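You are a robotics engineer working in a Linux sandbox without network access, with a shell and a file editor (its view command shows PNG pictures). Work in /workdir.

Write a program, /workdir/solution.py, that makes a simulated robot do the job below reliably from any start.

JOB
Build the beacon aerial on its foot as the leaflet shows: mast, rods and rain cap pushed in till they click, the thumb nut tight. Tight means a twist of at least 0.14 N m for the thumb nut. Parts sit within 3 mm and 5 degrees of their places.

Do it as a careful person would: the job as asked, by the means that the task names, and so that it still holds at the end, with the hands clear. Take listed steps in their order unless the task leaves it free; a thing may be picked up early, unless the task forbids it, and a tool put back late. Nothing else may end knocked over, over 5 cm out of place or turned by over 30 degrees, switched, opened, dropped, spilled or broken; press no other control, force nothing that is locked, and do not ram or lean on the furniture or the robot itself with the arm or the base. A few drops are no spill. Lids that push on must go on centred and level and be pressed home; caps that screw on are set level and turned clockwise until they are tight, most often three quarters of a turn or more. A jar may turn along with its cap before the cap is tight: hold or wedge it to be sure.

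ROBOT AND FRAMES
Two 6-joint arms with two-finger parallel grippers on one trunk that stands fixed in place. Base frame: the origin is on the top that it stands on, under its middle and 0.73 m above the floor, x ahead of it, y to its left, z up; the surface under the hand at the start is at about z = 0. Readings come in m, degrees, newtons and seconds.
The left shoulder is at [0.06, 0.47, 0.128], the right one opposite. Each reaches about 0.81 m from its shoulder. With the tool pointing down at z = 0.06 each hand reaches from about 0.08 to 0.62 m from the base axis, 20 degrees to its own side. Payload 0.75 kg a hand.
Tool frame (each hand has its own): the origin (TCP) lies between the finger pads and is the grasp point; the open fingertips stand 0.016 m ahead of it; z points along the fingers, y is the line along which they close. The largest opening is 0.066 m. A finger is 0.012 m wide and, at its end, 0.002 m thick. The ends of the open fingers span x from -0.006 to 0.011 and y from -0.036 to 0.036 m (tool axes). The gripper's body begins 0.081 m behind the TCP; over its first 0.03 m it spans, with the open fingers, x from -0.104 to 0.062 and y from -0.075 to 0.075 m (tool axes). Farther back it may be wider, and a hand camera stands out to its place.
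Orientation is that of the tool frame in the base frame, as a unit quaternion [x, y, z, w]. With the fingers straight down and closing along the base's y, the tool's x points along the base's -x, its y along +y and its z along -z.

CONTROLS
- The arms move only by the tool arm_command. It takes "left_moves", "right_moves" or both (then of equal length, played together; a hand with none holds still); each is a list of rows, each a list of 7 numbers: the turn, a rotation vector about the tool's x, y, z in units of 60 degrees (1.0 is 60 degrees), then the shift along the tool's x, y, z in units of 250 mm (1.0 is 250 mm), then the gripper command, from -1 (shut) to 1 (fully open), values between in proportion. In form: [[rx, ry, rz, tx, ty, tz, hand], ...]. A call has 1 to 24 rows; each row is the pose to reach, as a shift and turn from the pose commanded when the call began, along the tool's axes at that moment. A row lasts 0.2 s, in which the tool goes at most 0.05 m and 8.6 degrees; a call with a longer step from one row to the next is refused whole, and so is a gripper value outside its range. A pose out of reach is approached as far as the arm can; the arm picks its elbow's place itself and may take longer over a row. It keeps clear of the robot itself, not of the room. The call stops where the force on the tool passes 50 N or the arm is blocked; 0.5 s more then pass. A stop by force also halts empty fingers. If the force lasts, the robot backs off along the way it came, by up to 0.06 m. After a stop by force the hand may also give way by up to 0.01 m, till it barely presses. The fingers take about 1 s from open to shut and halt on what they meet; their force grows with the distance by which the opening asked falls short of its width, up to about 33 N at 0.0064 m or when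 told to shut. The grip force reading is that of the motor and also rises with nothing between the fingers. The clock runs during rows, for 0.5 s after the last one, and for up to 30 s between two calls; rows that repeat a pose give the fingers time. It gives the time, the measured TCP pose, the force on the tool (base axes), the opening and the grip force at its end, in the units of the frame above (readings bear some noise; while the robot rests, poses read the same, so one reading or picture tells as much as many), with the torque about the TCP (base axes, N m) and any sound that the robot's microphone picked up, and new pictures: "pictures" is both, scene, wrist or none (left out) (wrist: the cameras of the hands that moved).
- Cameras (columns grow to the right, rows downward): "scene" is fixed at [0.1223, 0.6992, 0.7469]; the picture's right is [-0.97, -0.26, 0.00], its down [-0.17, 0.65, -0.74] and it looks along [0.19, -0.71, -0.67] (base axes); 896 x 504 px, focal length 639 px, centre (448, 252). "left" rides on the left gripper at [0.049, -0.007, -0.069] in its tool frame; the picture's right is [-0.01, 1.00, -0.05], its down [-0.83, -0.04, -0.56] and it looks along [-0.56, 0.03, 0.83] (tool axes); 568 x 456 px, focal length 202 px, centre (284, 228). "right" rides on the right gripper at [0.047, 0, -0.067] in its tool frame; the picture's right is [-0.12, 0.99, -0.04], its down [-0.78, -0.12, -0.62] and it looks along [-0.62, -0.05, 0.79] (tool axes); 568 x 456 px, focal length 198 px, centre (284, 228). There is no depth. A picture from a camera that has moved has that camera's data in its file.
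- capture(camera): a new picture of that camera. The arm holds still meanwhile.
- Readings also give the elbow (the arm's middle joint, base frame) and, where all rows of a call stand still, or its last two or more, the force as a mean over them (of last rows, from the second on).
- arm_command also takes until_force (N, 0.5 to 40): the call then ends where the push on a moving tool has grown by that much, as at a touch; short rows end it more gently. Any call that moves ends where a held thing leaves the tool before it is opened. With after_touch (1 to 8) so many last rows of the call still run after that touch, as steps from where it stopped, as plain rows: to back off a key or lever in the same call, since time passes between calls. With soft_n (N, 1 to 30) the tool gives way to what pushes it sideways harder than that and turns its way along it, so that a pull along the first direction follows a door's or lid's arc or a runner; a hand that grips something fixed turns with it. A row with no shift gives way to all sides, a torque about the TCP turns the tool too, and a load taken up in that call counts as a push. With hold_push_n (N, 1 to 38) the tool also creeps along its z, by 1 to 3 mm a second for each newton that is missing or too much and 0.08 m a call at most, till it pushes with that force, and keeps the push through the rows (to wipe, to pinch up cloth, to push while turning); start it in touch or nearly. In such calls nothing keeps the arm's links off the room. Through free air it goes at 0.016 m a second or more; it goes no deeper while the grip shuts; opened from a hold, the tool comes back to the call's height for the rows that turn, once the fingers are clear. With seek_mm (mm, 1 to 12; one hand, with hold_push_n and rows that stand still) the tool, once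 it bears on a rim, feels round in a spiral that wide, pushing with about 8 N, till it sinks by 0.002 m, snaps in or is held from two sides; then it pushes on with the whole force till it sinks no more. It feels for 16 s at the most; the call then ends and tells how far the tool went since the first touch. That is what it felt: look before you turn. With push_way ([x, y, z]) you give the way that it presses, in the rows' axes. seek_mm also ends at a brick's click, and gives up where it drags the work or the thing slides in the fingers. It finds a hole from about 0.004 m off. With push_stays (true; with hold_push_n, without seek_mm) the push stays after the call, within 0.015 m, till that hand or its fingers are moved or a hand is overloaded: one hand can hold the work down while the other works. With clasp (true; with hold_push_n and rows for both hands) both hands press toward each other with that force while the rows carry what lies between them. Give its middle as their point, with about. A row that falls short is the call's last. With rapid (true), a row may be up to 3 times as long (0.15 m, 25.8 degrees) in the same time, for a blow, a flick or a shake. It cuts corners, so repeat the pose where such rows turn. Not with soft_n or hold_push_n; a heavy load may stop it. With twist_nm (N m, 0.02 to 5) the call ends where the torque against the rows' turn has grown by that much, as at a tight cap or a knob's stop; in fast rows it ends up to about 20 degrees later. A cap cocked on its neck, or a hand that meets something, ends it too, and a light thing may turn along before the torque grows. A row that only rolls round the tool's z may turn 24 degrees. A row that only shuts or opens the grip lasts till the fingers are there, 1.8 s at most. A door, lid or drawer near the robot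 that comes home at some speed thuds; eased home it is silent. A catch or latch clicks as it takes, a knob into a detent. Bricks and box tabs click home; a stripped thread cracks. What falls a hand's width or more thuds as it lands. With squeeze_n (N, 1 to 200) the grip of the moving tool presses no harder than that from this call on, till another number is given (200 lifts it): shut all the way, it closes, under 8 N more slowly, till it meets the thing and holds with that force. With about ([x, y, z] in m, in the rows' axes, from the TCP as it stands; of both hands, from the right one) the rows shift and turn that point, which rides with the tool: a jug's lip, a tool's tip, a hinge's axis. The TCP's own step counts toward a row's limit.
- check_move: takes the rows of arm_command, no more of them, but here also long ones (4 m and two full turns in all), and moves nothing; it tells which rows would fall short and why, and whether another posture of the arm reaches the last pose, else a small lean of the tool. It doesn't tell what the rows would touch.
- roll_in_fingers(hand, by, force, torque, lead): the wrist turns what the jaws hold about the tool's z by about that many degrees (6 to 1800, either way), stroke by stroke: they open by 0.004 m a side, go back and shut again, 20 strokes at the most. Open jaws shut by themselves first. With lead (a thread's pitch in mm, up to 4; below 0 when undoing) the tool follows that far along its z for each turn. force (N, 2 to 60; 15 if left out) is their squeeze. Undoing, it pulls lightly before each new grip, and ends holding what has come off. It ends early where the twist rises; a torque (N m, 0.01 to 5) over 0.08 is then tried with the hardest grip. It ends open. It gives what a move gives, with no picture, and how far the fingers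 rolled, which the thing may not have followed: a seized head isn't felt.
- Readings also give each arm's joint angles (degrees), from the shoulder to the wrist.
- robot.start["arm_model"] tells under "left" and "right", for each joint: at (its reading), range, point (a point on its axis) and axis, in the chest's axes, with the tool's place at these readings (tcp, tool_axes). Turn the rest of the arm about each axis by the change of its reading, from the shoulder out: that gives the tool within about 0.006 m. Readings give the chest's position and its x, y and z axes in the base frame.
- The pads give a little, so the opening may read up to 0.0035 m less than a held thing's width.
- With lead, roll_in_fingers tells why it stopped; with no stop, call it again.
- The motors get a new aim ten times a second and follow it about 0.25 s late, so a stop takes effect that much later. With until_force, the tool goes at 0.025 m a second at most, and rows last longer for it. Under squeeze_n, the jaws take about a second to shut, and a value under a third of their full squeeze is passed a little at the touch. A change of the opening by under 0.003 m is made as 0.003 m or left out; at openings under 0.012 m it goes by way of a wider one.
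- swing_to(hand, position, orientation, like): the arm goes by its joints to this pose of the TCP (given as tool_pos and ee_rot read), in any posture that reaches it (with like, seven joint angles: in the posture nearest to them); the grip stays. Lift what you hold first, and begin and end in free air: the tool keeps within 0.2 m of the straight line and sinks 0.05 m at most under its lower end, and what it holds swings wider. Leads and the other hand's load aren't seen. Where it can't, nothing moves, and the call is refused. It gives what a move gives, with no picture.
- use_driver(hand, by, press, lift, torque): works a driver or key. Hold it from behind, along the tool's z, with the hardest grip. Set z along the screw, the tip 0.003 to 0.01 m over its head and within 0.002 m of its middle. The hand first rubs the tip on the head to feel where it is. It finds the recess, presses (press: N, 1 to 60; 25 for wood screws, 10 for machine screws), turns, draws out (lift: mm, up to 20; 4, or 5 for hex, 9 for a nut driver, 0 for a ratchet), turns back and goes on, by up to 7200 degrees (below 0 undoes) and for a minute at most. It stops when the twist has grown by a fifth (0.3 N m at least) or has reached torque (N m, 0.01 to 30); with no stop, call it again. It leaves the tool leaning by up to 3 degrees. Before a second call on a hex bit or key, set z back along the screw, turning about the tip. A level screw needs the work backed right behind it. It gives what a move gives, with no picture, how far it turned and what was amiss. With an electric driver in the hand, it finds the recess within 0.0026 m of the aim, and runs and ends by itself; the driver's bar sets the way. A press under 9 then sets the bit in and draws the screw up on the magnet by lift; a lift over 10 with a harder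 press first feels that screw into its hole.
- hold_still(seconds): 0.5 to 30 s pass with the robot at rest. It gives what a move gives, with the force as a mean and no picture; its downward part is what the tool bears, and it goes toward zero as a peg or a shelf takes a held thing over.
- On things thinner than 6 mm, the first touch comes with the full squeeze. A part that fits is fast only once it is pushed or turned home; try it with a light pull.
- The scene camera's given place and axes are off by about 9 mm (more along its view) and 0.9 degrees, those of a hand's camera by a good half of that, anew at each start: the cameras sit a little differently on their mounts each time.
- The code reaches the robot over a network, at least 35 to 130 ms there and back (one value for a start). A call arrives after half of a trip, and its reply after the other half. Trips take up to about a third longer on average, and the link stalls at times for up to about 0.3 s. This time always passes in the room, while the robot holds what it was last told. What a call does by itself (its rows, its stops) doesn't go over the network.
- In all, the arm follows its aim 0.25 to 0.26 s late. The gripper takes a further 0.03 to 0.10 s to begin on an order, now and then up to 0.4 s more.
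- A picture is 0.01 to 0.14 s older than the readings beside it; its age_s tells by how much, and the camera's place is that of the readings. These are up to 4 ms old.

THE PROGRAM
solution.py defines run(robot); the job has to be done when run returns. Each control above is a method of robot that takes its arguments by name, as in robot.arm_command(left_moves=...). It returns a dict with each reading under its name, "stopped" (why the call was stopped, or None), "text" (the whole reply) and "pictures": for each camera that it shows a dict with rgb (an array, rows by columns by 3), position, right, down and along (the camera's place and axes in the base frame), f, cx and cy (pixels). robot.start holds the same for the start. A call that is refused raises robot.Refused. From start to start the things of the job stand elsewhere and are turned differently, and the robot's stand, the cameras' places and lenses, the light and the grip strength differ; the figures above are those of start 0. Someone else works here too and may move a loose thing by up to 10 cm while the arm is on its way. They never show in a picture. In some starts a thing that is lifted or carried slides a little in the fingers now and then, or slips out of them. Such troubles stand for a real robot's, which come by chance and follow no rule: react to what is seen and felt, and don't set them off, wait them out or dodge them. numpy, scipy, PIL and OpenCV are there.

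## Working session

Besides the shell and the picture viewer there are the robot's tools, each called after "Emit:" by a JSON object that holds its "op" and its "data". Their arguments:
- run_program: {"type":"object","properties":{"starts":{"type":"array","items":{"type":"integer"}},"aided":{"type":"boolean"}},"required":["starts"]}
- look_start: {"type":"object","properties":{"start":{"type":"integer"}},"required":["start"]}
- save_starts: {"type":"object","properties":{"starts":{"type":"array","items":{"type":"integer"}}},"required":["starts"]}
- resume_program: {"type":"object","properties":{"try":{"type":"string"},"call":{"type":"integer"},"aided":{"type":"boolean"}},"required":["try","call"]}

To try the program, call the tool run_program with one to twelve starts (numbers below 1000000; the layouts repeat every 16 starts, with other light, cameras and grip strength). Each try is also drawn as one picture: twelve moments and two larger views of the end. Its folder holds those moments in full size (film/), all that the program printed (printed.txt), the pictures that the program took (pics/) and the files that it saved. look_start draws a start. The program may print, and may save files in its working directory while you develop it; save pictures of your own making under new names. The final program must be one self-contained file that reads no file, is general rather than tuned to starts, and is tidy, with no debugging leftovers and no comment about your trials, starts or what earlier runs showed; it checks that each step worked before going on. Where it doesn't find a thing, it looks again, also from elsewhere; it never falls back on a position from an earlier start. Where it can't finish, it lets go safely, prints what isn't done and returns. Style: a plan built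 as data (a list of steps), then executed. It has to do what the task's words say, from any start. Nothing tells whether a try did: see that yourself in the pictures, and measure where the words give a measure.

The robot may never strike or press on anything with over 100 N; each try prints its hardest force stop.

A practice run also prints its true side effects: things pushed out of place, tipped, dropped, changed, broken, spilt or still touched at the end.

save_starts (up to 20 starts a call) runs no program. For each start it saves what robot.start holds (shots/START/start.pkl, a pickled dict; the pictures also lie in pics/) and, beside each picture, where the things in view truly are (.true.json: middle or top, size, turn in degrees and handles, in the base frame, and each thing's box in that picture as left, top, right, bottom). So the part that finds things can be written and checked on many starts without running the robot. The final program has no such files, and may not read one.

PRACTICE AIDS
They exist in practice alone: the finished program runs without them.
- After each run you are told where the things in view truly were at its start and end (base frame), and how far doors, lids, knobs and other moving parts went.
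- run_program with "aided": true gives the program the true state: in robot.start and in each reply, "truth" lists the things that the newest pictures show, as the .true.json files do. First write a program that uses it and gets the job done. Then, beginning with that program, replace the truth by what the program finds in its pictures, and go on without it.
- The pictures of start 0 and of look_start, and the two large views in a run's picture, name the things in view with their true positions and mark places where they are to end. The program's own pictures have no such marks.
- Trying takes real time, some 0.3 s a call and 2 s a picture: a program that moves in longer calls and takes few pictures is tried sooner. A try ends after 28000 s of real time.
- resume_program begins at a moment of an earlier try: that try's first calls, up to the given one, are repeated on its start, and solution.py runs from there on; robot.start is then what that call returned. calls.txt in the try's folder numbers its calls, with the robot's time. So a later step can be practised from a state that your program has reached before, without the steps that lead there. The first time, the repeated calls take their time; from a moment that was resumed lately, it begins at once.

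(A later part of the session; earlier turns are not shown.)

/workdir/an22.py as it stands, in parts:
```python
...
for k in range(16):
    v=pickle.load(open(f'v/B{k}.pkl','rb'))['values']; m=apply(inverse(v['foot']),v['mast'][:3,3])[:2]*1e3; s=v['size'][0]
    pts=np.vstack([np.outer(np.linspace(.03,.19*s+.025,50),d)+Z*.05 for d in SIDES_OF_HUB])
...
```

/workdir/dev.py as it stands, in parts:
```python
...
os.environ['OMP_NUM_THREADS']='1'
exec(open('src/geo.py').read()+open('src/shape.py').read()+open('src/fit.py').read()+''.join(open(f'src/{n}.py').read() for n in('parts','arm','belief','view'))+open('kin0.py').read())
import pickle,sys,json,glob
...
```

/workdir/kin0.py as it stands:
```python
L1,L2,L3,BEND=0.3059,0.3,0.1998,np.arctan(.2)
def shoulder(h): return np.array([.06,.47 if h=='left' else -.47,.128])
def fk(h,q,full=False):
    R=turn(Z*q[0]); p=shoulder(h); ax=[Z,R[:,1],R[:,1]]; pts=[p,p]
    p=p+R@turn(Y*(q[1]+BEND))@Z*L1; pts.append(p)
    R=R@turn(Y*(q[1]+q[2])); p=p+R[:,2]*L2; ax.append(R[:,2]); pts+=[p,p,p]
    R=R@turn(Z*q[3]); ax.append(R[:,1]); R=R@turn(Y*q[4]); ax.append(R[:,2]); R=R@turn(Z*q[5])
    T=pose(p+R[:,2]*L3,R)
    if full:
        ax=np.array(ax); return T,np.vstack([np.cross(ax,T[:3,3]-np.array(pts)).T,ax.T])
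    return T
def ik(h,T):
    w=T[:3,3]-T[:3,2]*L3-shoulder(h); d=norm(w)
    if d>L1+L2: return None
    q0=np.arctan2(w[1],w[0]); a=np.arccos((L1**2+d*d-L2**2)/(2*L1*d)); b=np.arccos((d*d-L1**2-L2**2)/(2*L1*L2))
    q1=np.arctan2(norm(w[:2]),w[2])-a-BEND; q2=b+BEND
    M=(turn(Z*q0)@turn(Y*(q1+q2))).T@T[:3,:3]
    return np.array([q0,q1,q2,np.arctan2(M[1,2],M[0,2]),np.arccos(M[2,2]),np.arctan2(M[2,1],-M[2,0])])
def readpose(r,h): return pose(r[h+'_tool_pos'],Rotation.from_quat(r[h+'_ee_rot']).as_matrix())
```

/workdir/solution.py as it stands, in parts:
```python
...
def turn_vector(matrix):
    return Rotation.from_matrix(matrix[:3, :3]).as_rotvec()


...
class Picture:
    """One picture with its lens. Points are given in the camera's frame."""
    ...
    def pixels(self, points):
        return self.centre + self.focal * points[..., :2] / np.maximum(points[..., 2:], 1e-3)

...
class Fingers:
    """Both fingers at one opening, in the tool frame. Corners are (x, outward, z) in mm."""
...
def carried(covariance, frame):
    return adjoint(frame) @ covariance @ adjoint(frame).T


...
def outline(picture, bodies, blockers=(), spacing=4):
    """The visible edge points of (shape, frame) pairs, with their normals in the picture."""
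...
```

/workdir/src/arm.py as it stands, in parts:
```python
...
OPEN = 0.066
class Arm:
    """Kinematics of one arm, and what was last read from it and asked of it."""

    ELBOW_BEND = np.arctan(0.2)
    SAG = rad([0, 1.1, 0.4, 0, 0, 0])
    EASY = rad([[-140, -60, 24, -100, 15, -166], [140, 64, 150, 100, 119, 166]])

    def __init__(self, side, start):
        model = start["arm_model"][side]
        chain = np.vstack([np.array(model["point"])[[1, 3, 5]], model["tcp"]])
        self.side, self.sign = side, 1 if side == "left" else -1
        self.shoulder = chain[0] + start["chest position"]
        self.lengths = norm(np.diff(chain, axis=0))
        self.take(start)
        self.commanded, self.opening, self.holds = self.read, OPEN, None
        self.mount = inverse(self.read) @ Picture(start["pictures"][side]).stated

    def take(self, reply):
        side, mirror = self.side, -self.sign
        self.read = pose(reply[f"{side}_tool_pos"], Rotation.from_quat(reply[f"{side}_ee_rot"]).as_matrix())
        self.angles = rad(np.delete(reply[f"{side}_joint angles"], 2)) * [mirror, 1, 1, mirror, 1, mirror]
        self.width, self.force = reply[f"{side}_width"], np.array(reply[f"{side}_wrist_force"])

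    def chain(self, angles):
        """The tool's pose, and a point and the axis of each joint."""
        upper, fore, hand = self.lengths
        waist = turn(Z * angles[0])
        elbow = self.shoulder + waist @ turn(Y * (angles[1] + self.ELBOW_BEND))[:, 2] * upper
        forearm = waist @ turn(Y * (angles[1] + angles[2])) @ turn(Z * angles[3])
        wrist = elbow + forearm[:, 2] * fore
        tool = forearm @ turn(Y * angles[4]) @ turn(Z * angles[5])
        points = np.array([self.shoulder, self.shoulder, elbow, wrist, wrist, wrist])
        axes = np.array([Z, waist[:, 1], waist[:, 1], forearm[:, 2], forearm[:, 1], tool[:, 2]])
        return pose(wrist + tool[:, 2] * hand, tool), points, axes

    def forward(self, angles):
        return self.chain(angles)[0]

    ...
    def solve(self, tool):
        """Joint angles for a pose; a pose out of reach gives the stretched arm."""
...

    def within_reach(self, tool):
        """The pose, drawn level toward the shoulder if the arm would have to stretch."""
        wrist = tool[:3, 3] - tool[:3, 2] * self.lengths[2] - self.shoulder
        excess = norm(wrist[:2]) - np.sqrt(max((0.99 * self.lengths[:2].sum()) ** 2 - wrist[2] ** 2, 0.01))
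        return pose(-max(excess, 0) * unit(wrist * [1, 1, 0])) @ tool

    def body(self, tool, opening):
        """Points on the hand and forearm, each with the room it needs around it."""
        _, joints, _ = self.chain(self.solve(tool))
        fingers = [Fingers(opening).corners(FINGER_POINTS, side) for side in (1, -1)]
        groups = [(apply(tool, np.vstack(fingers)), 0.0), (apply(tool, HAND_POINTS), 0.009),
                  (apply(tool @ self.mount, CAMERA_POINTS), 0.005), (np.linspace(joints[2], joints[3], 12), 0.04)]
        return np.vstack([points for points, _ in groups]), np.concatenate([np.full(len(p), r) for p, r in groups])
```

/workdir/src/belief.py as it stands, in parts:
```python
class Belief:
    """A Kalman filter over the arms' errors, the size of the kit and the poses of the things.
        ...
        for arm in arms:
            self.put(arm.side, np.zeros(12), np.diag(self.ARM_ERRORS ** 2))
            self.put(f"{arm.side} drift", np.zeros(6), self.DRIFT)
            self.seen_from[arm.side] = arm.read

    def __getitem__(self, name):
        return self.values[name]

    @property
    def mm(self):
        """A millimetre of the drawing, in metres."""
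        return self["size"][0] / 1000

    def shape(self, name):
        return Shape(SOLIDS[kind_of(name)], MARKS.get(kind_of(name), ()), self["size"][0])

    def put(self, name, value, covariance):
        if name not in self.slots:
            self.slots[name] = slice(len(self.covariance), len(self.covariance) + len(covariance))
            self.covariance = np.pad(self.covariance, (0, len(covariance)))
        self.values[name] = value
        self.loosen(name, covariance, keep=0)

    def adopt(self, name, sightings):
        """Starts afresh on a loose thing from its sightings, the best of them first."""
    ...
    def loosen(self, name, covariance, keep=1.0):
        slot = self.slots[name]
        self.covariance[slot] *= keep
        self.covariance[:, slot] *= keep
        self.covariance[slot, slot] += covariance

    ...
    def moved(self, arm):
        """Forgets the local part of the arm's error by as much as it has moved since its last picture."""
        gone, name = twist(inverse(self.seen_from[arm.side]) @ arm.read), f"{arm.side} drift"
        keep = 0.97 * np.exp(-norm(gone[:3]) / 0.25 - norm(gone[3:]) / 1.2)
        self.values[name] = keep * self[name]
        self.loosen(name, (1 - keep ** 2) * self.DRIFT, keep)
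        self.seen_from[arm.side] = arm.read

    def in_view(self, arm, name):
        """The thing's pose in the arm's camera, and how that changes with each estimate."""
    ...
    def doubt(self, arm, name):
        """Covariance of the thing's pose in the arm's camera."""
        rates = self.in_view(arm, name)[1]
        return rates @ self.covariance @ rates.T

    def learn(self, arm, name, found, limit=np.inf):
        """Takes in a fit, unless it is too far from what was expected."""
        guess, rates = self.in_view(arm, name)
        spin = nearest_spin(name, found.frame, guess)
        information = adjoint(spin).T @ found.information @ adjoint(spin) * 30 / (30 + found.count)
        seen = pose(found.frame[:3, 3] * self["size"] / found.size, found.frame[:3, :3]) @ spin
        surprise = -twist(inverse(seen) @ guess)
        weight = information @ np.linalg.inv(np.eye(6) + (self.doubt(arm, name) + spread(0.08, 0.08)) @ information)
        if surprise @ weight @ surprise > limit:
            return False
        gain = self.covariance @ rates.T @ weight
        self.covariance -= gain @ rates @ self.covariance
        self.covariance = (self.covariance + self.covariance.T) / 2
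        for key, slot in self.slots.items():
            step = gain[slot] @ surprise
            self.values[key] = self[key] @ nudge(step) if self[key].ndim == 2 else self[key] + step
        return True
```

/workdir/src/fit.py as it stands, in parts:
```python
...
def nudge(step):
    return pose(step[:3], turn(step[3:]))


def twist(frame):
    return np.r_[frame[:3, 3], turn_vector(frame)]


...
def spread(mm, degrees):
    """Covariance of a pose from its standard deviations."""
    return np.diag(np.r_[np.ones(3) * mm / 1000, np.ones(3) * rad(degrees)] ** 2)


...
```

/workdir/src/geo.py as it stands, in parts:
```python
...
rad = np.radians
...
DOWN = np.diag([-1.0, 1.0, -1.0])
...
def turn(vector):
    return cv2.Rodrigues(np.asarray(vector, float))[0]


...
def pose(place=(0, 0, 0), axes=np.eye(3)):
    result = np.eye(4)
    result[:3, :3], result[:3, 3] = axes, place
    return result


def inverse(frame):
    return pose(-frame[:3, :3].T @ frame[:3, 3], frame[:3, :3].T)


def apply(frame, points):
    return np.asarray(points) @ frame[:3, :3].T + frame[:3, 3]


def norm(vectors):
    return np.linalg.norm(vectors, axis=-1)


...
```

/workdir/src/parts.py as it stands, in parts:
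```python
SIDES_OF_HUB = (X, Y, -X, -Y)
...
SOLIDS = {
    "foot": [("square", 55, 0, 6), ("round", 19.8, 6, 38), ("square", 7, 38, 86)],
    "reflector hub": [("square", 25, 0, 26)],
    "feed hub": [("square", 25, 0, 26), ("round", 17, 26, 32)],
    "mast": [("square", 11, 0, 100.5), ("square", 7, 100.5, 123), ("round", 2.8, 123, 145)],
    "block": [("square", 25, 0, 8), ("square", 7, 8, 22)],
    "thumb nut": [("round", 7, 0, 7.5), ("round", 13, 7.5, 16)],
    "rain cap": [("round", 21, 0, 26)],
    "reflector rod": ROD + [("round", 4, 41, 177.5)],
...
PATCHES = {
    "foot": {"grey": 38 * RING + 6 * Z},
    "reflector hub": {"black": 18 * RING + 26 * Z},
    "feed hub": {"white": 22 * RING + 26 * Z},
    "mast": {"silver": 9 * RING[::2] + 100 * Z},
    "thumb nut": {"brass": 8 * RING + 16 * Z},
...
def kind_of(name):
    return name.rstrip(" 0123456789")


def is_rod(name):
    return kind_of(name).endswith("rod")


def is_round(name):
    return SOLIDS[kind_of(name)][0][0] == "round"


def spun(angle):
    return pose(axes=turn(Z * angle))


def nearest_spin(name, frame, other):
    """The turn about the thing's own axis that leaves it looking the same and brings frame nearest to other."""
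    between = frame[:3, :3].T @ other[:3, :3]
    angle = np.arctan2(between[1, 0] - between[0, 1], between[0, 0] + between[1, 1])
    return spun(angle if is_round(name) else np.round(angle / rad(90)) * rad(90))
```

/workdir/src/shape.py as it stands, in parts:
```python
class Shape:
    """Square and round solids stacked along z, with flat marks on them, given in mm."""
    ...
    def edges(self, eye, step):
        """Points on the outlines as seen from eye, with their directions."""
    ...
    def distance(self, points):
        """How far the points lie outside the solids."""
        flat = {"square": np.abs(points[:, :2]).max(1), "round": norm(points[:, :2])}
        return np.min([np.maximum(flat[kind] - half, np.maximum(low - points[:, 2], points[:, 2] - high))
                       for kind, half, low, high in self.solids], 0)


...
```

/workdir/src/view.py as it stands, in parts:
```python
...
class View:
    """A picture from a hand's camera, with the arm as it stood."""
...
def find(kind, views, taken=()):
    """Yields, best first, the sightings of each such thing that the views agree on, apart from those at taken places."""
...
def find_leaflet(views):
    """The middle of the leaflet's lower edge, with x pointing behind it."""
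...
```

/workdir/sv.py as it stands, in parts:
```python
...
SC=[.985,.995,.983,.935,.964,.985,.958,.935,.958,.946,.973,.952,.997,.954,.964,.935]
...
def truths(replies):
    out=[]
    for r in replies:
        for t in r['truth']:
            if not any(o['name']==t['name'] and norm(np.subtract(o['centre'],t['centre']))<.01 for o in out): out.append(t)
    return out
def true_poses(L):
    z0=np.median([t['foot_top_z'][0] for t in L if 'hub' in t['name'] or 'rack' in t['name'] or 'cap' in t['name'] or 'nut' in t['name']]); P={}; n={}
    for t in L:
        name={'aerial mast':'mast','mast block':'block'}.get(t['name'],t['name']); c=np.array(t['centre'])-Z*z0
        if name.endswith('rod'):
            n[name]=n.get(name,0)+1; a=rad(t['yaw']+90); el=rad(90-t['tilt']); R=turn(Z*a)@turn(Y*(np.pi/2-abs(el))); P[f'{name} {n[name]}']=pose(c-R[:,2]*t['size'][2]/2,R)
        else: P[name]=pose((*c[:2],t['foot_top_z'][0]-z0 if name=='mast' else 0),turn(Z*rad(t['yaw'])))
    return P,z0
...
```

```bash
cd /workdir
cat > src/room.py <<'E'


ARM_BASE = Shape([("square", 102, 0, 20), ("round", 75, 0, 80), ("round", 60, 0, 165)])
POLE = Shape([("round", 56, 0, 45), ("round", 30, 0, 600)])
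PARKED_HAND = Shape([("square", 85, 215, 500)])
BOARD = Shape([("square", 225, 0, 150)])
RACK_PIECE = Shape([("square", 45, 0, 20)])


def parking(arm):
    return pose((0.27, 0.52 * arm.sign, 0.25), DOWN)


class Room:
    """What the hands have to keep clear of."""

    def __init__(self, belief, arms):
        self.belief, self.arms, self.racks = belief, arms, []
        self.fixtures = [(POLE, np.eye(4))] + [(ARM_BASE, pose(arm.shoulder * [1, 1, 0])) for arm in arms]

    def add_leaflet(self, edge):
        self.fixtures.append((BOARD, edge @ pose(axes=turn(Y * rad(112))) @ pose(-0.08 * X)))

    def add_holder(self, name):
        """Notes the block or the stretch of rack under a thing."""
        place = self.belief[name]
        if name == "mast":
            self.fixtures.append((self.belief.shape("block"), pose(-Z * place[2, 3]) @ place))
        elif is_rod(name):
            heading = spun(np.arctan2(place[1, 2], place[0, 2]))
            self.racks += [(RACK_PIECE, pose(apply(place, along * Z) * [1, 1, 0]) @ heading) for along in (0.1, 0.19)]

    def bodies(self, but=()):
        held = [arm.holds for arm in self.arms]
        return self.fixtures + [(self.belief.shape(name), self.belief[name])
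                                for name in self.belief.things if name not in (*held, *but)]

    def clearance(self, arm, tools, opening, carrying=False):
        """The least distance from the hand, or what it carries, to anything but the table, for each pose."""
        clouds = [arm.body(tool, opening) for tool in tools]
        points, room = np.array([cloud for cloud, _ in clouds]), clouds[0][1]
        if carrying and arm.holds:
            load = apply(self.belief[arm.holds], self.belief.shape(arm.holds).edges(X, 0.006)[0])
            points, room = np.hstack([points, [apply(tool, load) for tool in tools]]), np.pad(room, (0, len(load)))
        other = next(parking(each)[:3, 3] * [1, 1, 0] for each in self.arms if each is not arm)
        bodies = self.bodies() + [(PARKED_HAND, pose(other + ahead * X)) for ahead in (-0.1, 0.05)]
        gaps = distances(bodies, points.reshape(-1, 3)).reshape(len(tools), -1)
        return (gaps - room).min(1), (points[..., 2] - room).min(1)


def distances(bodies, points, enough=0.1):
    gaps = np.full(len(points), enough)
    for shape, frame in bodies:
        extent = max(np.hypot(1.42 * half, high) for _, half, _, high in shape.solids)
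        near = norm(points - frame[:3, 3]) < extent + enough
        if near.any():
            gaps[near] = np.minimum(gaps[near], shape.distance(apply(inverse(frame), points[near])))
    return gaps
E
cat > src/paths.py <<'E'


ROW_SHIFT, ROW_TURN = 0.045, rad(8.3)


def rows_needed(poses):
    steps = np.array([twist(inverse(a) @ b) for a, b in zip(poses, poses[1:])])
    return np.maximum(norm(steps[:, :3]) / ROW_SHIFT, norm(steps[:, 3:]) / ROW_TURN)


def straight(start, end, pace=1.0):
    """Poses one row apart from start, which is left out, to end."""
    count, whole = int(rows_needed([start, end])[0] / pace) + 1, twist(inverse(start) @ end)
    return [start @ nudge(whole * (row + 1) / count) for row in range(count)]


def sweep(arm, start, end, height, roll_at):
    """Poses from start to end by the joints, no lower than height; the wrist may roll at one end instead."""
    first, last = arm.solve(start), arm.solve(end)
    stops = {"way": [first, last], "start": [first, np.r_[first[:5], last[5]], last],
             "end": [first, np.r_[last[:5], first[5]], last]}[roll_at]
    poses = [start]
    for a, b in zip(stops, stops[1:]):
        count = int(8.4 * rows_needed([arm.forward(angles) for angles in np.linspace(a, b, 9)]).max()) + 2
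        for angles in np.linspace(a, b, count)[1:]:
            poses += straight(poses[-1], arm.raised(arm.forward(angles), height))
    return poses[1:]


def route(room, arm, start, end):
    """The lowest way up, across and down from start to end that keeps clear of everything."""
    best, most = None, -np.inf
    for height, roll_at in product((0.1, 0.14, 0.18, 0.22, 0.26, 0.3, 0.34), ("way", "start", "end")):
        over_start, over_end = arm.raised(start, height), arm.raised(end, height)
        up, down = straight(start, over_start, 0.8), straight(over_end, end, 0.6)
        across = sweep(arm, over_start, over_end, height, roll_at)
        gaps = np.minimum(*room.clearance(arm, [start, *up, *across, *down], arm.width, carrying=True))
        needed = np.r_[np.full(len(up), gaps[0] - 0.004), np.ones(len(across) + 1), np.full(len(down), gaps[-1] - 0.004)]
        spare = min((gaps - np.minimum(needed, 0.028)).min(), min(arm.ease(arm.solve(each)) + 3 for each in across) / 1000)
        if spare > most:
            best, most = up + across + down, spare
        if spare >= 0:
            break
    return best, most
E
cat > src/grasps.py <<'E'


@dataclass(eq=False)
class Grasp:
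    """The tool's pose in a thing's frame, the thing's width there, and how well that suits the work."""

    tool: np.ndarray
    width: float
    merit: float

    @property
    def opening(self):
        return min(self.width + 0.019, OPEN)


GRIP_HEIGHTS = {"reflector hub": 13, "feed hub": 13, "mast": 80, "thumb nut": 10, "rain cap": 13}


def grasps(name, mm):
    """Rods are taken across the sleeve. Other things are taken with the camera low, to see under them."""
    width = 2 * max(half for _, half, _, _ in SOLIDS[kind_of(name)]) * mm
    if is_rod(name):
        return [Grasp(pose(31 * mm * Z, turn(Y * rad(90 + lean))) @ spun(rad(flip)) @ pose((-0.003, 0, -depth / 1000)),
                      width, -abs(lean - 15) / 40 - flip / 300 - (depth - 8) / 25)
                for flip, lean, depth in product((0, 180), (-10, 2, 15, 28), (8, 12.5))]
    leans = {0: 0} if name == "thumb nut" else {0: -0.9, 15: -0.4, 30: 0, 42: -0.1}
    return [Grasp(pose(GRIP_HEIGHTS[name] * mm * Z, DOWN @ turn(-Y * rad(lean))) @ pose((-0.0043 * bool(lean), 0, -0.015)),
                  width, merit) for lean, merit in leans.items()]


@dataclass
class Berth:
    """A pose of a thing, and the shifts from it by which the hand comes and goes."""

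    place: np.ndarray
    shifts: list


@dataclass
class Hold:
    """How an arm holds a thing at a berth."""

    arm: Arm
    grasp: Grasp
    spin: np.ndarray
    merit: float


def lying_berth(name, place):
    return Berth(place, [Z * (0.1 if name == "mast" else 0.055)])


def best_hold(room, arm, name, grasp, berth):
    """The best turn of the hand about the thing's axis; nothing if none will do."""
    options = []
    for angle in range(0, 360, 15 if is_round(name) else 90):
        tool = berth.place @ spun(rad(angle)) @ grasp.tool
        if tool[2, 2] < -0.55:
            tools = [tool] + [pose(shift) @ tool for shift in berth.shifts]
            postures = [arm.solve(each) for each in tools]
            ease = min(map(arm.ease, postures))
            merit = grasp.merit - 1.2 * np.exp(-ease / 8) - 2 * tool[2, 1] ** 2 - 0.1 * abs(postures[0][3])
            if ease > 0:
                options.append((merit, angle, tools))
    best = None
    for merit, angle, tools in sorted(options, key=lambda option: -option[0]):
        if best and merit < best.merit:
            break
        gaps, heights = room.clearance(arm, tools, grasp.opening)
        merit -= 2 * np.exp(-gaps.min() / 0.004)
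        if gaps.min() > 0.002 and heights.min() > 0.001 and not (best and merit < best.merit):
            best = Hold(arm, grasp, spun(rad(angle)), merit)
    return best


def holds(room, name, choices, berth):
    """The holds that will do at a berth, best first, for (arm, grasp) choices."""
    found = (best_hold(room, arm, name, grasp, berth) for arm, grasp in choices)
    return sorted(filter(None, found), key=lambda hold: -hold.merit)


def free_spots(room, name, near, apart):
    """Poses on the bare table, nearest to a point first, no nearer to the foot than apart."""
    shape, foot = room.belief.shape(name), room.belief["foot"][:3, 3]
    rest = pose(axes=turn(Y * rad(91))) @ pose((-0.0066, 0, -0.031)) if is_rod(name) else np.eye(4)
    points, bodies = shape.edges(X, 0.008)[0], room.bodies([name]) + room.racks
    centres = np.array(list(product(np.arange(0.1, 0.5, 0.025), np.arange(-0.45, 0.46, 0.025), [0])))
    centres = centres[(distances(bodies, centres) > 0.045) & (norm(centres - foot) > apart)]
    for centre in centres[np.argsort(norm(centres - near))]:
        for heading in range(0, 360 if is_rod(name) else 1 if is_round(name) else 90, 30):
            place = pose(centre) @ spun(rad(heading)) @ rest
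            if distances(bodies, apply(place, points)).min() > 0.025 and apply(place, points)[:, 0].min() > 0.03:
                yield place


def plan_relay(room, name, takes, gives, spots):
    """The hold to take a thing with and the spot to put it, so that it can be taken from there with one of gives."""
    options = []
    for spot in islice(spots, 240):
        legs = []
        for ends in (takes, gives):
            pairs = ((end, best_hold(room, end.arm, name, end.grasp, lying_berth(name, spot))) for end in ends)
            legs += islice(((end.merit + here.merit, end) for end, here in pairs if here), 1)
        if len(legs) == 2:
            options.append((0.5 * legs[0][0] + legs[1][0] - 0.5, legs[0][1], spot))
        if len(options) == 20:
            break
    return options


def plan_carry(room, name, berth):
    """The hold to take a thing with, and the spot where it has to change hands on its way to a berth, if any."""
    choices = list(product(room.arms, grasps(name, room.belief.mm)))
    takes, gives = holds(room, name, choices, lying_berth(name, room.belief[name])), holds(room, name, choices, berth)
    options = [(take.merit + give.merit, take, None) for take, give in product(takes, gives)
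               if take.arm is give.arm and take.grasp is give.grasp]
    if takes and gives and max((option[0] for option in options), default=-9) < 2 * gives[0].merit - 1:
        options += plan_relay(room, name, takes, gives, free_spots(room, name, (0.2, 0, 0), 0))
    return max(options, key=lambda option: option[0], default=None)
E
python3 - <<'E'
s=open('src/arm.py').read()
a=s.index('    def within_reach');b=s.index('        wrist = tool[:3, 3] - tool[:3, 2] * self.lengths[2]')
s=s[:a]+'''    def raised(self, tool, height):
        """The pose lifted to that height, and drawn toward the shoulder if the arm would have to stretch."""
        tool = pose(Z * max(height - tool[2, 3], 0)) @ tool
'''+s[b:]
s=s.replace("[140, 64, 150, 100, 119, 166]","[140, 66, 170, 100, 121, 168]").replace("[-140, -60, 24, -100, 15, -166]","[-140, -80, 28, -100, 15, -168]")
open('src/arm.py','w').write(s)
s=open('src/belief.py').read()
s=s.replace('''    @property
    def mm''','''    @property
    def things(self):
        return [name for name, value in self.values.items() if value.ndim == 2]

    @property
    def mm''')
s=s.replace('''        for key, slot in self.slots.items():
            step = gain[slot] @ surprise''','''        for key in self.values:
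            step = gain[self.slots[key]] @ surprise''')
open('src/belief.py','w').write(s)
E
sed -i "s/'belief','view')/'belief','view','room','paths','grasps')/" dev.py
cat > an23.py <<'E'
exec(open('sv.py').read())
import time
def socket(side): return pose((12*side+13*Z)/1000)@spun(np.arctan2(side[1],side[0]))@LYING
STEPS=[('reflector hub','foot',pose(.038*Z),50)]+[(f'reflector rod {i+1}','reflector hub',socket(s),13) for i,s in enumerate(SIDES_OF_HUB)]+[('mast','foot',pose(.064*Z),24),('feed hub','mast',pose(.1005*Z),45),('thumb nut','feed hub',pose(.026*Z),18)]+[(f'dipole rod {i+1}','feed hub',socket(s),13) for i,s in enumerate(SIDES_OF_HUB)]+[('rain cap','feed hub',pose(.026*Z),18)]
def desc(n,h,pl):
    T=pl@h.spin@h.grasp.tool; g=h.grasp.tool
    return '%s%s%.0f/r%.0f'%(h.arm.side[0].upper(),'f' if is_rod(n) and g[2,0]>0 else '',np.degrees(np.arcsin(-g[2,2] if is_rod(n) else g[0,2])),abs(np.degrees(np.arcsin(T[2,1]))))
for k in map(int,sys.argv[1:]):
    start,log=load(k); arms=[Arm(s,start) for s in('left','right')]; B=Belief(arms); P=true_poses(truths([start]+log))[0]; B.values['size'][:]=SC[k]; R=Room(B,arms); t0=time.time()
    B.put('foot',pickle.load(open(f'v/B{k}.pkl','rb'))['values']['foot'],spread(1,1))
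    for n in P:
        if kind_of(n) in PATCHES: B.put(n,P[n],spread(1,1)); R.add_holder(n)
    R.add_leaflet(P['leaflet']@spun(rad(90))@pose(-.095*X) if 'leaflet' in P else {7:pose((.634,.122,0))@spun(-.16),9:pose((.652,-.028,0))@spun(-.21),12:pose((.619,-.082,0)),15:pose((.631,.02,0))@spun(-.18)}[k])
    print(k,end=' ')
    for n,par,off,d in STEPS:
        if n=='reflector rod 1' and k in(1,5,8,12,10,13):
            tk=holds(R,'mast',list(product(arms,grasps('mast',B.mm))),lying_berth('mast',B['mast'])); o=plan_relay(R,'mast',tk,tk,free_spots(R,'mast',B['mast'][:3,3],.27)); B.values['mast']=max(o,key=lambda o:o[0])[2]; print('aside',B['mast'][:2,3],end=' ')
        seat=B[par]@pose(off[:3,3]*SC[k],off[:3,:3]); be=Berth(seat,[seat[:3,2]*.022,seat[:3,2]*.025+Z*.04] if is_rod(n) else [Z*(d+25)/1000]); o=plan_carry(R,n,be)
        if o is None: print('|',n,'FAIL',end=' ')
        else:
            m,h,spot=o
            if spot is not None: B.values[n]=spot; o=plan_carry(R,n,be); print('|>',end=''); h=o[1]; assert o[2] is None
            g=best_hold(R,h.arm,n,h.grasp,be); a=pose(lying_berth(n,B[n]).shifts[-1])@B[n]@h.spin@h.grasp.tool; h.arm.holds=n; B.values[n]=inverse(h.grasp.tool); h.arm.width=h.grasp.width
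            rt,sp=route(R,h.arm,a,pose(be.shifts[-1])@seat@g.spin@g.grasp.tool); h.arm.holds=None
            print('|',desc(n,g,seat),'%.1f'%-m,*(['ROUTE%.0f'%(sp*1e3)] if sp<0 else []),end='')
        B.values[n]=seat
    print(' %.0fs'%(time.time()-t0),flush=True)
E
python3 an23.py 0 1 2 3 4 5 6 7 > o1 2>&1 & python3 an23.py 8 9 10 11 12 13 14 15 > o2 2>&1; wait; cat o1 o2
```

```text
0 | L30/r0 0.5| L15/r0 0.4| L15/r15 0.7| L15/r0 0.4| L2/r0 1.4| R30/r0 0.3| L30/r0 0.7| thumb nut FAIL |>| L15/r0 1.7 ROUTE-1| R15/r45 1.5| R15/r0 0.6| R15/r15 0.6| rain cap FAIL  12s
1 | R30/r0 0.7aside [ 0.47 -0.32] | L15/r15 0.6| L15/r15 0.8| L15/r30 1.1|>| R15/r0 1.4 ROUTE-7| R30/r0 0.3| R30/r0 0.4| thumb nut FAIL | R2/r15 1.7| R15/r15 0.6| R15/r0 0.6| R15/r0 0.4| rain cap FAIL  11s
2 | L30/r0 0.8| L15/r0 0.5| L15/r15 0.6| L15/r15 0.7|>| R15/r30 3.1| R30/r0 0.3| L30/r0 1.0| thumb nut FAIL |>| L15/r15 1.6 ROUTE-7| R15/r15 0.8| R15/r0 0.6| R15/r0 0.4| L42/r0 0.8 10s
3 | L30/r0 0.4| L15/r0 0.5| L15/r15 0.8| L15/r0 0.6| L-10/r0 2.0| R30/r0 0.3| R30/r0 0.7| thumb nut FAIL |>| L15/r0 1.5 ROUTE-6| R15/r30 1.2| R15/r0 0.7| R15/r15 0.7| L42/r0 1.2 7s
4 | R30/r0 0.5 ROUTE-1| L15/r0 0.4| L15/r15 0.8| L15/r0 0.5| L15/r0 0.5| L30/r0 0.3|>| L30/r0 1.2| L0/r0 1.0| L15/r0 1.1|>| L15/r15 2.5 ROUTE-11| R15/r15 0.7| R15/r15 0.8| R42/r0 0.8 19s
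5 | L30/r0 0.5aside [ 0.47 -0.3 ] | L15/r0 1.5| L15/r15 0.9| L15/r15 0.6|>| R15/r15 1.6 ROUTE-7| R30/r0 0.3| R30/r0 0.5| thumb nut FAIL |>| L15/r15 1.6 ROUTE-7| R15/r45 1.5| R15/r0 1.0| R15/r30 0.9| rain cap FAIL  8s
6 | R30/r0 0.4| L15/r0 0.6| L15/r0 0.7| L15/r15 0.8|>| R15/r0 1.5 ROUTE-2| R30/r0 0.3| R30/r0 0.3| R0/r0 1.2 ROUTE-1|>| L15/r15 1.7 ROUTE-0| R15/r15 0.8| R15/r0 0.8| R15/r0 1.5| rain cap FAIL  9s
7 | L30/r0 0.4| L15/r0 0.6| L15/r0 0.8| L15/r15 0.9|>| R15/r0 1.5 ROUTE-7| R30/r0 0.3| R30/r0 0.5| thumb nut FAIL |>| L15/r15 1.6 ROUTE-7| R15/r30 1.1| R15/r15 1.4| R15/r15 0.6| L42/r0 1.2 7s
8 | R30/r0 0.8aside [ 0.47 -0.27] | L15/r15 0.7| L15/r0 0.6| R15/r0 1.1| R15/r0 0.6| R30/r0 0.3| R30/r0 0.4| R0/r0 0.7| R15/r15 1.1| R15/r0 0.6| R15/r0 0.7| R15/r0 0.5| R30/r0 0.7 5s
9 | R30/r0 0.4| L15/r30 1.2| L15/r0 1.0|>| R15/r15 1.8 ROUTE-6| R2/r0 1.4| R30/r0 0.3| R30/r0 0.6| R0/r0 1.7| R2/r45 3.1| R15/r0 0.6| R15/r30 1.3| R15/r0 0.5| rain cap FAIL  5s
10 | R30/r0 0.5aside [ 0.47 -0.42] | L15/r30 1.1| L15/r0 0.8| R15/r15 1.2| R15/r0 0.5| R30/r0 0.3| L42/r0 0.9| R0/r0 0.8| R2/r0 2.2| R15/r0 1.8| R15/r15 0.8| R15/r0 0.5| R42/r0 1.3 12s
11 | R30/r0 0.4| L15/r15 0.7| L15/r0 0.6| L15/r30 1.5|>| R15/r0 1.4 ROUTE-7| R30/r0 0.3| R30/r0 0.9 ROUTE-3| thumb nut FAIL | R-10/r0 2.3| R15/r15 0.6| R15/r15 1.1| R15/r0 0.5| R30/r0 0.5 10s
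12 | L30/r0 0.5aside [ 0.47 -0.25] | L15/r0 0.5| L15/r15 0.7| L15/r15 0.6|>| R15/r0 1.4 ROUTE-7| R30/r0 0.3| L30/r0 0.4| thumb nut FAIL |>| L15/r15 1.6 ROUTE-7| R15/r30 1.0| R15/r15 1.0| R15/r15 0.6| R30/r0 0.5 8s
13 | R30/r0 0.4aside [ 0.47 -0.22] | L15/r0 0.5| L15/r15 0.7| L15/r15 0.7|>| R15/r0 1.5| R30/r0 0.3| L30/r0 0.4| thumb nut FAIL |>| L15/r15 1.7| R15/r30 1.1| R15/r0 0.8| R15/r0 0.7| R30/r0 0.5 9s
14 | R30/r0 0.4| L15/r0 0.6| L15/r0 0.5| L15/r30 1.1|>| R15/r0 1.5 ROUTE-7| R30/r0 0.3| R30/r0 0.4|>| R0/r0 1.4 ROUTE-16|>| L15/r0 1.6 ROUTE-7| R15/r15 0.7| R15/r15 0.8| R15/r0 0.5| L30/r0 0.8 ROUTE-5 20s
15 | L30/r0 0.4| L15/r15 0.7| L15/r0 0.6| L15/r30 1.4| R2/r0 2.0| R30/r0 0.3| L30/r0 0.8|>| R0/r0 1.6 ROUTE-17|>| L15/r15 1.9| R15/r15 0.7| R15/r30 1.4| R15/r0 0.6| R30/r0 0.5 10s
```

```bash
cd /workdir
sed -i 's/leans = {0: 0} if name/leans = {0: 0, 5: -0.3, 10: -0.7, 15: -1.2} if name/' src/grasps.py
sed -i 's/^        if spare > most:/        if "DBG" in globals(): print(height, roll_at, (gaps - np.minimum(needed, 0.028)).min().round(3), np.round([arm.ease(arm.solve(each)) for each in across])[::3], np.degrees(min((arm.solve(e) for e in across),key=arm.ease)).round())\n&/' src/paths.py
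sed -e "s/; h.arm.holds=None/\n            if sp<0: DBG=1; print(); route(R,h.arm,a,pose(be.shifts[-1])@seat@g.spin@g.grasp.tool); sys.exit()\n            h.arm.holds=None/" an23.py > an24.py; python3 an24.py 12 | head -8; sed -i '/"DBG"/d' src/paths.py
```

```text
12 | L30/r0 0.5aside [ 0.47 -0.25] | L15/r0 0.5| L15/r15 0.7| L15/r15 0.6|>
0.1 way -0.029 [35. 42. 42. 40. 39. 37. 35. 34. 32. 30. 29. 27.] [45. 39. 57. 15. 85. 87.]
0.1 start -0.05 [36. 46. 46. 46. 46. 46. 46. 46. 46. 44. 37. 29.] [45. 39. 57. 15. 85. 87.]
0.1 end -0.026 [33. 24. 18. 27. 27. 27. 27. 27. 27. 27. 27. 27.] [  50.   37.   61.   11.   82. -122.]
0.14 way -0.029 [29. 41. 44. 42. 40. 38. 36. 34. 31. 28. 25. 22.] [45. 38. 50. 15. 92. 89.]
0.14 start -0.05 [29. 48. 48. 48. 48. 48. 48. 48. 48. 45. 36. 22.] [45. 38. 50. 15. 92. 89.]
0.14 end -0.007 [26. 16. 16. 22. 22. 22. 22. 22. 22. 22. 22. 22.] [  45.   38.   50.   15.   92. -124.]
0.18 way -0.029 [22. 40. 40. 38. 35. 32. 28. 25. 22. 18. 15. 12.] [ 45.  40.  40.  15. 100.  92.]
```

```bash
cd /workdir && python3 - <<'E'
s=open('src/paths.py').read()
a=s.index('    """Poses from start to end by the joints');b=s.index('    poses = [start]')
s=s[:a]+'''    """Poses from start to end by the joints, no lower than height. The wrist rolls at that share of the way, if given."""
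    stops = first, last = arm.solve(start), arm.solve(end)
    if roll_at is not None:
        halt = (first + roll_at * (last - first))[:5]
        stops = first, np.r_[halt, first[5]], np.r_[halt, last[5]], last
'''+s[b:]
s=s.replace('("way", "start", "end")','(None, 0.5, 0, 1)')
open('src/paths.py','w').write(s)
s=open('src/grasps.py').read()
s=s.replace('''    spin: np.ndarray
    merit: float
''','''    spin: np.ndarray
    roll: float
    merit: float

    def merit_with(self, other):
        return self.merit + other.merit - 0.06 * abs(self.roll - other.roll)
''').replace("options.append((merit, angle, tools))","options.append((merit, angle, postures[0][5], tools))").replace("for merit, angle, tools in","for merit, angle, roll, tools in").replace("spun(rad(angle)), merit)","spun(rad(angle)), roll, merit)").replace("end.merit + here.merit","end.merit_with(here)").replace("take.merit + give.merit","take.merit_with(give)").replace("[:, 0].min() > 0.03","[:, 0].min() > 0.09").replace("2 * gives[0].merit - 1:","2 * gives[0].merit - 0.8:")
open('src/grasps.py','w').write(s)
s=open('src/arm.py').read()
s=s.replace("self.commanded, self.opening, self.holds = self.read, OPEN, None","self.commanded, self.opening, self.holds = self.read, OPEN, None")
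s=s.replace('''    def chain(self''','''    def unstrained(self):
        """The command under which the arm would rest where it is."""
        return self.forward(self.solve(self.read) - self.SAG)

    def chain(self''')
open('src/arm.py','w').write(s)
E
cat > src/rig.py <<'E'


class Trouble(Exception):
    """A step cannot go on as planned."""


class Rig:
    """Moves the hands to true poses and looks through their cameras."""

    def __init__(self, robot):
        self.robot, self.clicked = robot, False
        self.arms = [Arm(side, robot.start) for side in ("left", "right")]
        self.belief = Belief(self.arms)
        self.room = Room(self.belief, self.arms)
        for arm in self.arms:
            picture, prior = Picture(robot.start["pictures"][arm.side]), carried(spread(4, 0.33), arm.mount)
            arm.mount = inverse(fit(picture, Fingers(arm.width), inverse(arm.mount), prior).frame)

    def take(self, reply):
        for arm in self.arms:
            arm.take(reply)
        self.clicked |= "click" in reply["text"].lower()
        return reply

    def play(self, arm, poses, **options):
        """Commands the poses, one to a row."""
        for first in range(0, len(poses), 20):
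            batch = poses[first:first + 20]
            steps = [twist(inverse(arm.commanded) @ each) for each in batch]
            rows = [np.r_[step[3:] / rad(60), step[:3] / 0.25, 2 * arm.opening / OPEN - 1].tolist() for step in steps]
            reply = self.take(self.robot.arm_command(**{f"{arm.side}_moves": rows}, **options))
            arm.commanded = pose(batch[-1][:3, 3], turn(turn_vector(batch[-1])))
            if reply["stopped"]:
                arm.commanded = arm.unstrained()
                raise Trouble(f"the {arm.side} arm was stopped: {reply['stopped']}")
        return reply

    def look(self, arm):
        reply = self.play(arm, [arm.commanded], pictures="wrist")
        self.belief.moved(arm)
        return View(self.belief, arm, reply["pictures"][arm.side])

    def set_fingers(self, arm, opening):
        rows = 2 + int(abs(arm.width - opening) / 0.012)
        arm.opening = opening
        self.play(arm, [arm.commanded] * rows)

    def travel(self, arm, goal):
        """Takes the hand through free air to about that pose, with the other hand out of the way."""
        for other in self.arms:
            if other is not arm and norm((other.read - parking(other))[:3, 3]) > 0.05:
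                self.cross(other, parking(other))
        self.cross(arm, goal)

    def cross(self, arm, goal):
        poses, spare = route(self.room, arm, self.belief.tool(arm), goal)
        if spare < -0.02:
            raise Trouble(f"the {arm.side} hand has no clear way")
        commands = [arm.commanded]
        for each in poses:
            commands += straight(commands[-1], arm.forward(self.belief.angles(arm, each) - arm.SAG), 1.03)
        self.play(arm, commands[1:] + commands[-1:])

    def miss(self, arm, goal):
        """Shift and turn, in the base's axes, that the readings still have to make."""
        wanted = arm.forward(self.belief.angles(arm, goal))
        return np.r_[(wanted - arm.read)[:3, 3], turn_vector(wanted @ inverse(arm.read))]

    def shift(self, arm, step, pace=0.3):
        """Adds a shift and turn in the base's axes to the command."""
        goal = pose(arm.commanded[:3, 3] + step[:3], turn(step[3:]) @ arm.commanded[:3, :3])
        self.play(arm, straight(arm.commanded, goal, pace) + [goal])

    def glide(self, arm, goal, within=0.003, tries=3):
        """Goes straight to a pose near by, and makes up for what the soft joints leave over."""
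        for attempt in range(tries):
            self.shift(arm, self.miss(arm, goal) * (1 if attempt < 2 else 0.8))
            left = self.miss(arm, goal)
            if norm(left[:3]) < within and norm(left[3:]) < 15 * within:
                break

    def track(self, view, name, slack=spread(1, 1)):
        """Fits a known thing near where it is believed to be, and learns from that."""
        belief, arm = self.belief, view.arm
        others = [other for other in belief.things if other != name and (not is_rod(other) or other == arm.holds)]
        blockers = [(belief.shape(other), belief.in_view(arm, other)[0]) for other in others]
        found = fit(view.picture, belief.shape(name), belief.in_view(arm, name)[0], belief.doubt(arm, name) + slack, blockers)
        return found.share > 0.45 and found.count >= 15 and belief.learn(arm, name, found, 60)
E
cat > src/build.py <<'E'


@dataclass
class Step:
    """A part, the part that takes it, its seat on that in mm, and how many mm before the seat the two meet."""

    part: str
    base: str
    seat: np.ndarray
    depth: float
    finish: str


def rod_steps(kind, hub):
    return [Step(f"{kind} {number}", hub, spun(rad(90 * number)) @ pose(12 * X + 13 * Z) @ LYING, 13, "click")
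            for number in (1, 2, 3, 4)]


PLAN = [
    Step("reflector hub", "foot", pose(38 * Z), 50, "rest"),
    *rod_steps("reflector rod", "reflector hub"),
    Step("mast", "foot", pose(64 * Z), 24, "click"),
    Step("feed hub", "mast", pose(100.5 * Z), 45, "rest"),
    Step("thumb nut", "feed hub", pose(26 * Z), 19, "screw"),
    *rod_steps("dipole rod", "feed hub"),
    Step("rain cap", "feed hub", pose(26 * Z), 19, "click"),
]
SURVEY = ((0.38, 0.22, 0), (0.33, 0.04, 0), (0.18, 0.1, -10), (0.15, 0.25, -75), (0.2, 0.36, 0))


class Builder(Rig):
    def survey(self):
        views = []
        for arm, (x, y, heading) in product(self.arms, SURVEY):
            self.travel(arm, pose((x, y * arm.sign, 0.24), turn(Z * rad(heading) * arm.sign) @ DOWN))
            views.append(self.look(arm))
        return views

    def take_stock(self):
        views = self.survey()
        sightings = [each for view in views for each in view.sightings("foot") if each.fit.share > 0.68]
        self.belief.adopt("foot", sorted(sightings, key=lambda each: -each.fit.share))
        for kind in sorted({kind_of(step.part) for step in PLAN}, key=lambda kind: (is_rod(kind), kind)):
            names = [step.part for step in PLAN if kind_of(step.part) == kind]
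            for name, group in zip(names, find(kind, views)):
                self.belief.adopt(name, group)
                self.room.add_holder(name)
        self.room.add_leaflet(find_leaflet(views))

    def berth(self, step):
        place = self.belief[step.base] @ pose(step.seat[:3, 3] * self.belief.mm, step.seat[:3, :3])
        if is_rod(step.part):
            return Berth(place, [0.022 * place[:3, 2], 0.025 * place[:3, 2] + 0.04 * Z])
        return Berth(place, [(step.depth + 18) * self.belief.mm * Z])

    def pick(self, name, hold):
        arm, belief = hold.arm, self.belief
        lift = lying_berth(name, belief[name]).shifts[-1]

        def tool(shift):
            return pose(shift) @ belief[name] @ hold.spin @ hold.grasp.tool

        arm.opening = OPEN
        self.travel(arm, tool(lift))
        self.track(self.look(arm), name, spread(3, 3))
        arm.opening = hold.grasp.opening
        self.glide(arm, tool(lift * 0.5))
        self.track(self.look(arm), name)
        self.glide(arm, tool(0.008 * Z), 0.002)
        self.track(self.look(arm), name)
        self.glide(arm, tool(0 * Z), 0.001, 6)
        self.set_fingers(arm, 0)
        arm.holds = name
        belief.put(name, inverse(belief.tool(arm)) @ belief[name], spread(2, 3))
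        self.shift(arm, np.r_[lift + 0.01 * Z, 0, 0, 0])
        self.track(self.look(arm), name)

    def line_up(self, step, arm, grasp):
        belief, name = self.belief, step.part
        spin = best_hold(self.room, arm, name, Grasp(inverse(belief[name]), grasp.width, 0), self.berth(step)).spin

        def tool(gap):
            return self.berth(step).place @ spin @ pose(gap * Z) @ inverse(belief[name])

        self.travel(arm, pose(self.berth(step).shifts[-1]) @ tool(0))
        for gap, within in ((0.01, 0.002), (0.004, 0.001), (0.003, 0.0007)):
            view = self.look(arm)
            belief.loosen(name, spread(0.3, 0.3))
            self.track(view, name)
            self.track(view, step.base)
            self.glide(arm, tool(step.depth * belief.mm + gap), within, 5)
        return tool

    def push(self, step, arm, tool):
        way, free = -self.berth(step).place[:3, 2], arm.force
        self.clicked = False
        for _ in range(45):
            miss = self.miss(arm, tool(0))
            gap, force = miss[:3] @ way, (free - arm.force) @ way
            note("push gap %.1f" % (gap * 1e3), "lat", (miss[:3] - gap * way) * 1e3, "rot", np.degrees(miss[3:]), "F %.1f" % force, self.clicked)
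            if force > (14 if step.finish != "click" else 36) or self.clicked:
                break
            miss[:3] = (miss[:3] - gap * way) * (0.7 if gap > step.depth * self.belief.mm - 0.002 else 0.2) + 0.003 * way
            self.shift(arm, miss)

    def let_go(self, arm, grasp):
        name = arm.holds
        self.play(arm, straight(arm.commanded, arm.unstrained(), 0.3))
        self.belief.loosen(name, spread(1, 2))
        self.track(self.look(arm), name)
        self.belief.put(name, self.belief.tool(arm) @ self.belief[name], spread(1.5, 2))
        arm.holds = None
        self.set_fingers(arm, grasp.opening)

    def mount(self, step):
        _, hold, spot = plan_carry(self.room, step.part, self.berth(step))
        assert spot is None
        self.pick(step.part, hold)
        arm = hold.arm
        tool = self.line_up(step, arm, hold.grasp)
        self.push(step, arm, tool)
        self.let_go(arm, hold.grasp)
        self.shift(arm, np.r_[0, 0, 0.06, 0, 0, 0])
        view = self.look(arm)
        self.track(view, step.base)
        self.track(view, step.part)
        d = inverse(self.berth(step).place) @ self.belief[step.part]
        note("RESULT", step.part, d[:3, 3] * 1e3, np.degrees(turn_vector(d @ nearest_spin(step.part, d, np.eye(4)))))
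E
cat > dbg.py <<'E'


# ---- development hooks
import pickle, base64, zlib, traceback
np.set_printoptions(precision=1, suppress=True, linewidth=200)
_log = open('log.txt', 'w'); _n = [0]; _t = [0]; _views = []; _truth = [[]]
def note(*a): print('[%d %.0fs]' % (_n[0], _t[0]), *a, file=_log, flush=True)
_take = Rig.take
def _take2(self, reply):
    _n[0] += 1; _t[0] = reply['time_s']
    if reply.get('pictures'): _truth[0] = reply.get('truth', [])
    extra = [l for l in reply['text'].split('\n') if l.strip() and not l.startswith(('time_s', 'left_', 'right_', 'chest')) and 'icture' not in l]
    if extra: note('TEXT', extra)
    return _take(self, reply)
Rig.take = _take2
_fit, _last = fit, [None]
def fit(picture, shape, guess, prior, blockers=()):
    f = _fit(picture, shape, guess, prior, blockers); _last[0] = (shape, guess, f, blockers); return f
_track = Rig.track
def _track2(self, view, name, *a, **k):
    ok = _track(self, view, name, *a, **k); shape, guess, f, bl = _last[0]; d = twist(inverse(guess) @ f.frame); p = view.picture
    note('  track', name, 'ok' if ok else 'NO', '%.2f/%d' % (f.share, f.count), d[:3] * 1e3, np.degrees(d[3:]), 's %.3f' % self.belief['size'][0])
    if not hasattr(view, 'im'):
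        view.im = cv2.resize((255 * (p.rgb[:, :, ::-1] / 255) ** .7).astype(np.uint8), None, fx=2, fy=2, interpolation=cv2.INTER_CUBIC)
        view.rec = dict(data=view.data, mount=view.arm.mount, width=view.arm.width, holds=view.arm.holds, side=view.arm.side, fits={}, truth=_truth[0])
    for q in p.pixels(outline(p, shape, f.frame, bl)[0]): cv2.circle(view.im, tuple(np.rint(q * 2 + .5).astype(int).tolist()), 1, (0, 255, 0) if ok else (0, 0, 255), -1)
    view.rec['fits'][name] = dict(frame=f.frame, guess=guess, share=f.share, size=f.size, blockers=[(s.solids, fr) for s, fr in bl]); view.rec['camera'] = view.camera
    cv2.imwrite('o%04d.jpg' % view.n, view.im); pickle.dump(view.rec, open('v%04d.pkl' % view.n, 'wb'))
    return ok
Rig.track = _track2
_vinit = View.__init__
def _vinit2(self, belief, arm, data): _vinit(self, belief, arm, data); self.data = data; self.n = _n[0]
View.__init__ = _vinit2
def checkpoint(b, index):
    plain = lambda bodies: [(s.__dict__, f) for s, f in bodies]
    rest = {k: v for k, v in b.__dict__.items() if k not in ('robot', 'arms', 'belief', 'room', 'views')}
    pickle.dump(dict(n=_n[0], index=index, arms=[a.__dict__ for a in b.arms], belief=b.belief.__dict__, fixtures=plain(b.room.fixtures), racks=plain(b.room.racks), rest=rest), open('state%d.pkl' % index, 'wb'))
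    note('CHECKPOINT', index)
def restore(robot, blob):
    s = pickle.loads(zlib.decompress(base64.b64decode(blob)))
    def make(cls, d): o = cls.__new__(cls); o.__dict__.update(d); return o
    b = make(Builder, s['rest']); b.robot = robot; b.arms = [make(Arm, d) for d in s['arms']]; b.belief = make(Belief, s['belief']); b.room = Room(b.belief, b.arms)
    b.room.fixtures, b.room.racks = ([(make(Shape, d), f) for d, f in s[k]] for k in ('fixtures', 'racks')); _n[0] = s['n']
    for a in b.arms: old = a.read; a.take(robot.start); note('restore off', (a.read - old)[:3, 3] * 1e3)
    return b, s['index']
E
cat > mk.py <<'E'
"""python3 mk.py driver.py [statefile]  -> dev solution.py ;  python3 mk.py -> final"""
import sys,base64,zlib,pickle
ORDER='geo shape fit parts arm belief view room paths grasps rig build'.split()
s=''.join(open(f'src/{n}.py').read() for n in ORDER)
if len(sys.argv)>1:
    s+=open('dbg.py').read(); st=None
    if len(sys.argv)>2: raw=open(sys.argv[2],'rb').read(); st=base64.b64encode(zlib.compress(raw)); print('resume at call',pickle.loads(raw)['n'])
    s+=f'STATE={st!r}\n'+open(sys.argv[1]).read()
open('solution.py','w').write(s); compile(s,'solution.py','exec'); print(len(s.split('\n')),'lines')
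E
cat > d1.py <<'E'
def run(robot):
    if STATE: b,i0=restore(robot,STATE)
    else: b=Builder(robot); b.take_stock(); i0=0; note(b.belief.things)
    for i in range(i0,3):
        checkpoint(b,i); b.mount(PLAN[i])
    checkpoint(b,i+1)
E
python3 mk.py d1.py
```

```text
1218 lines
```

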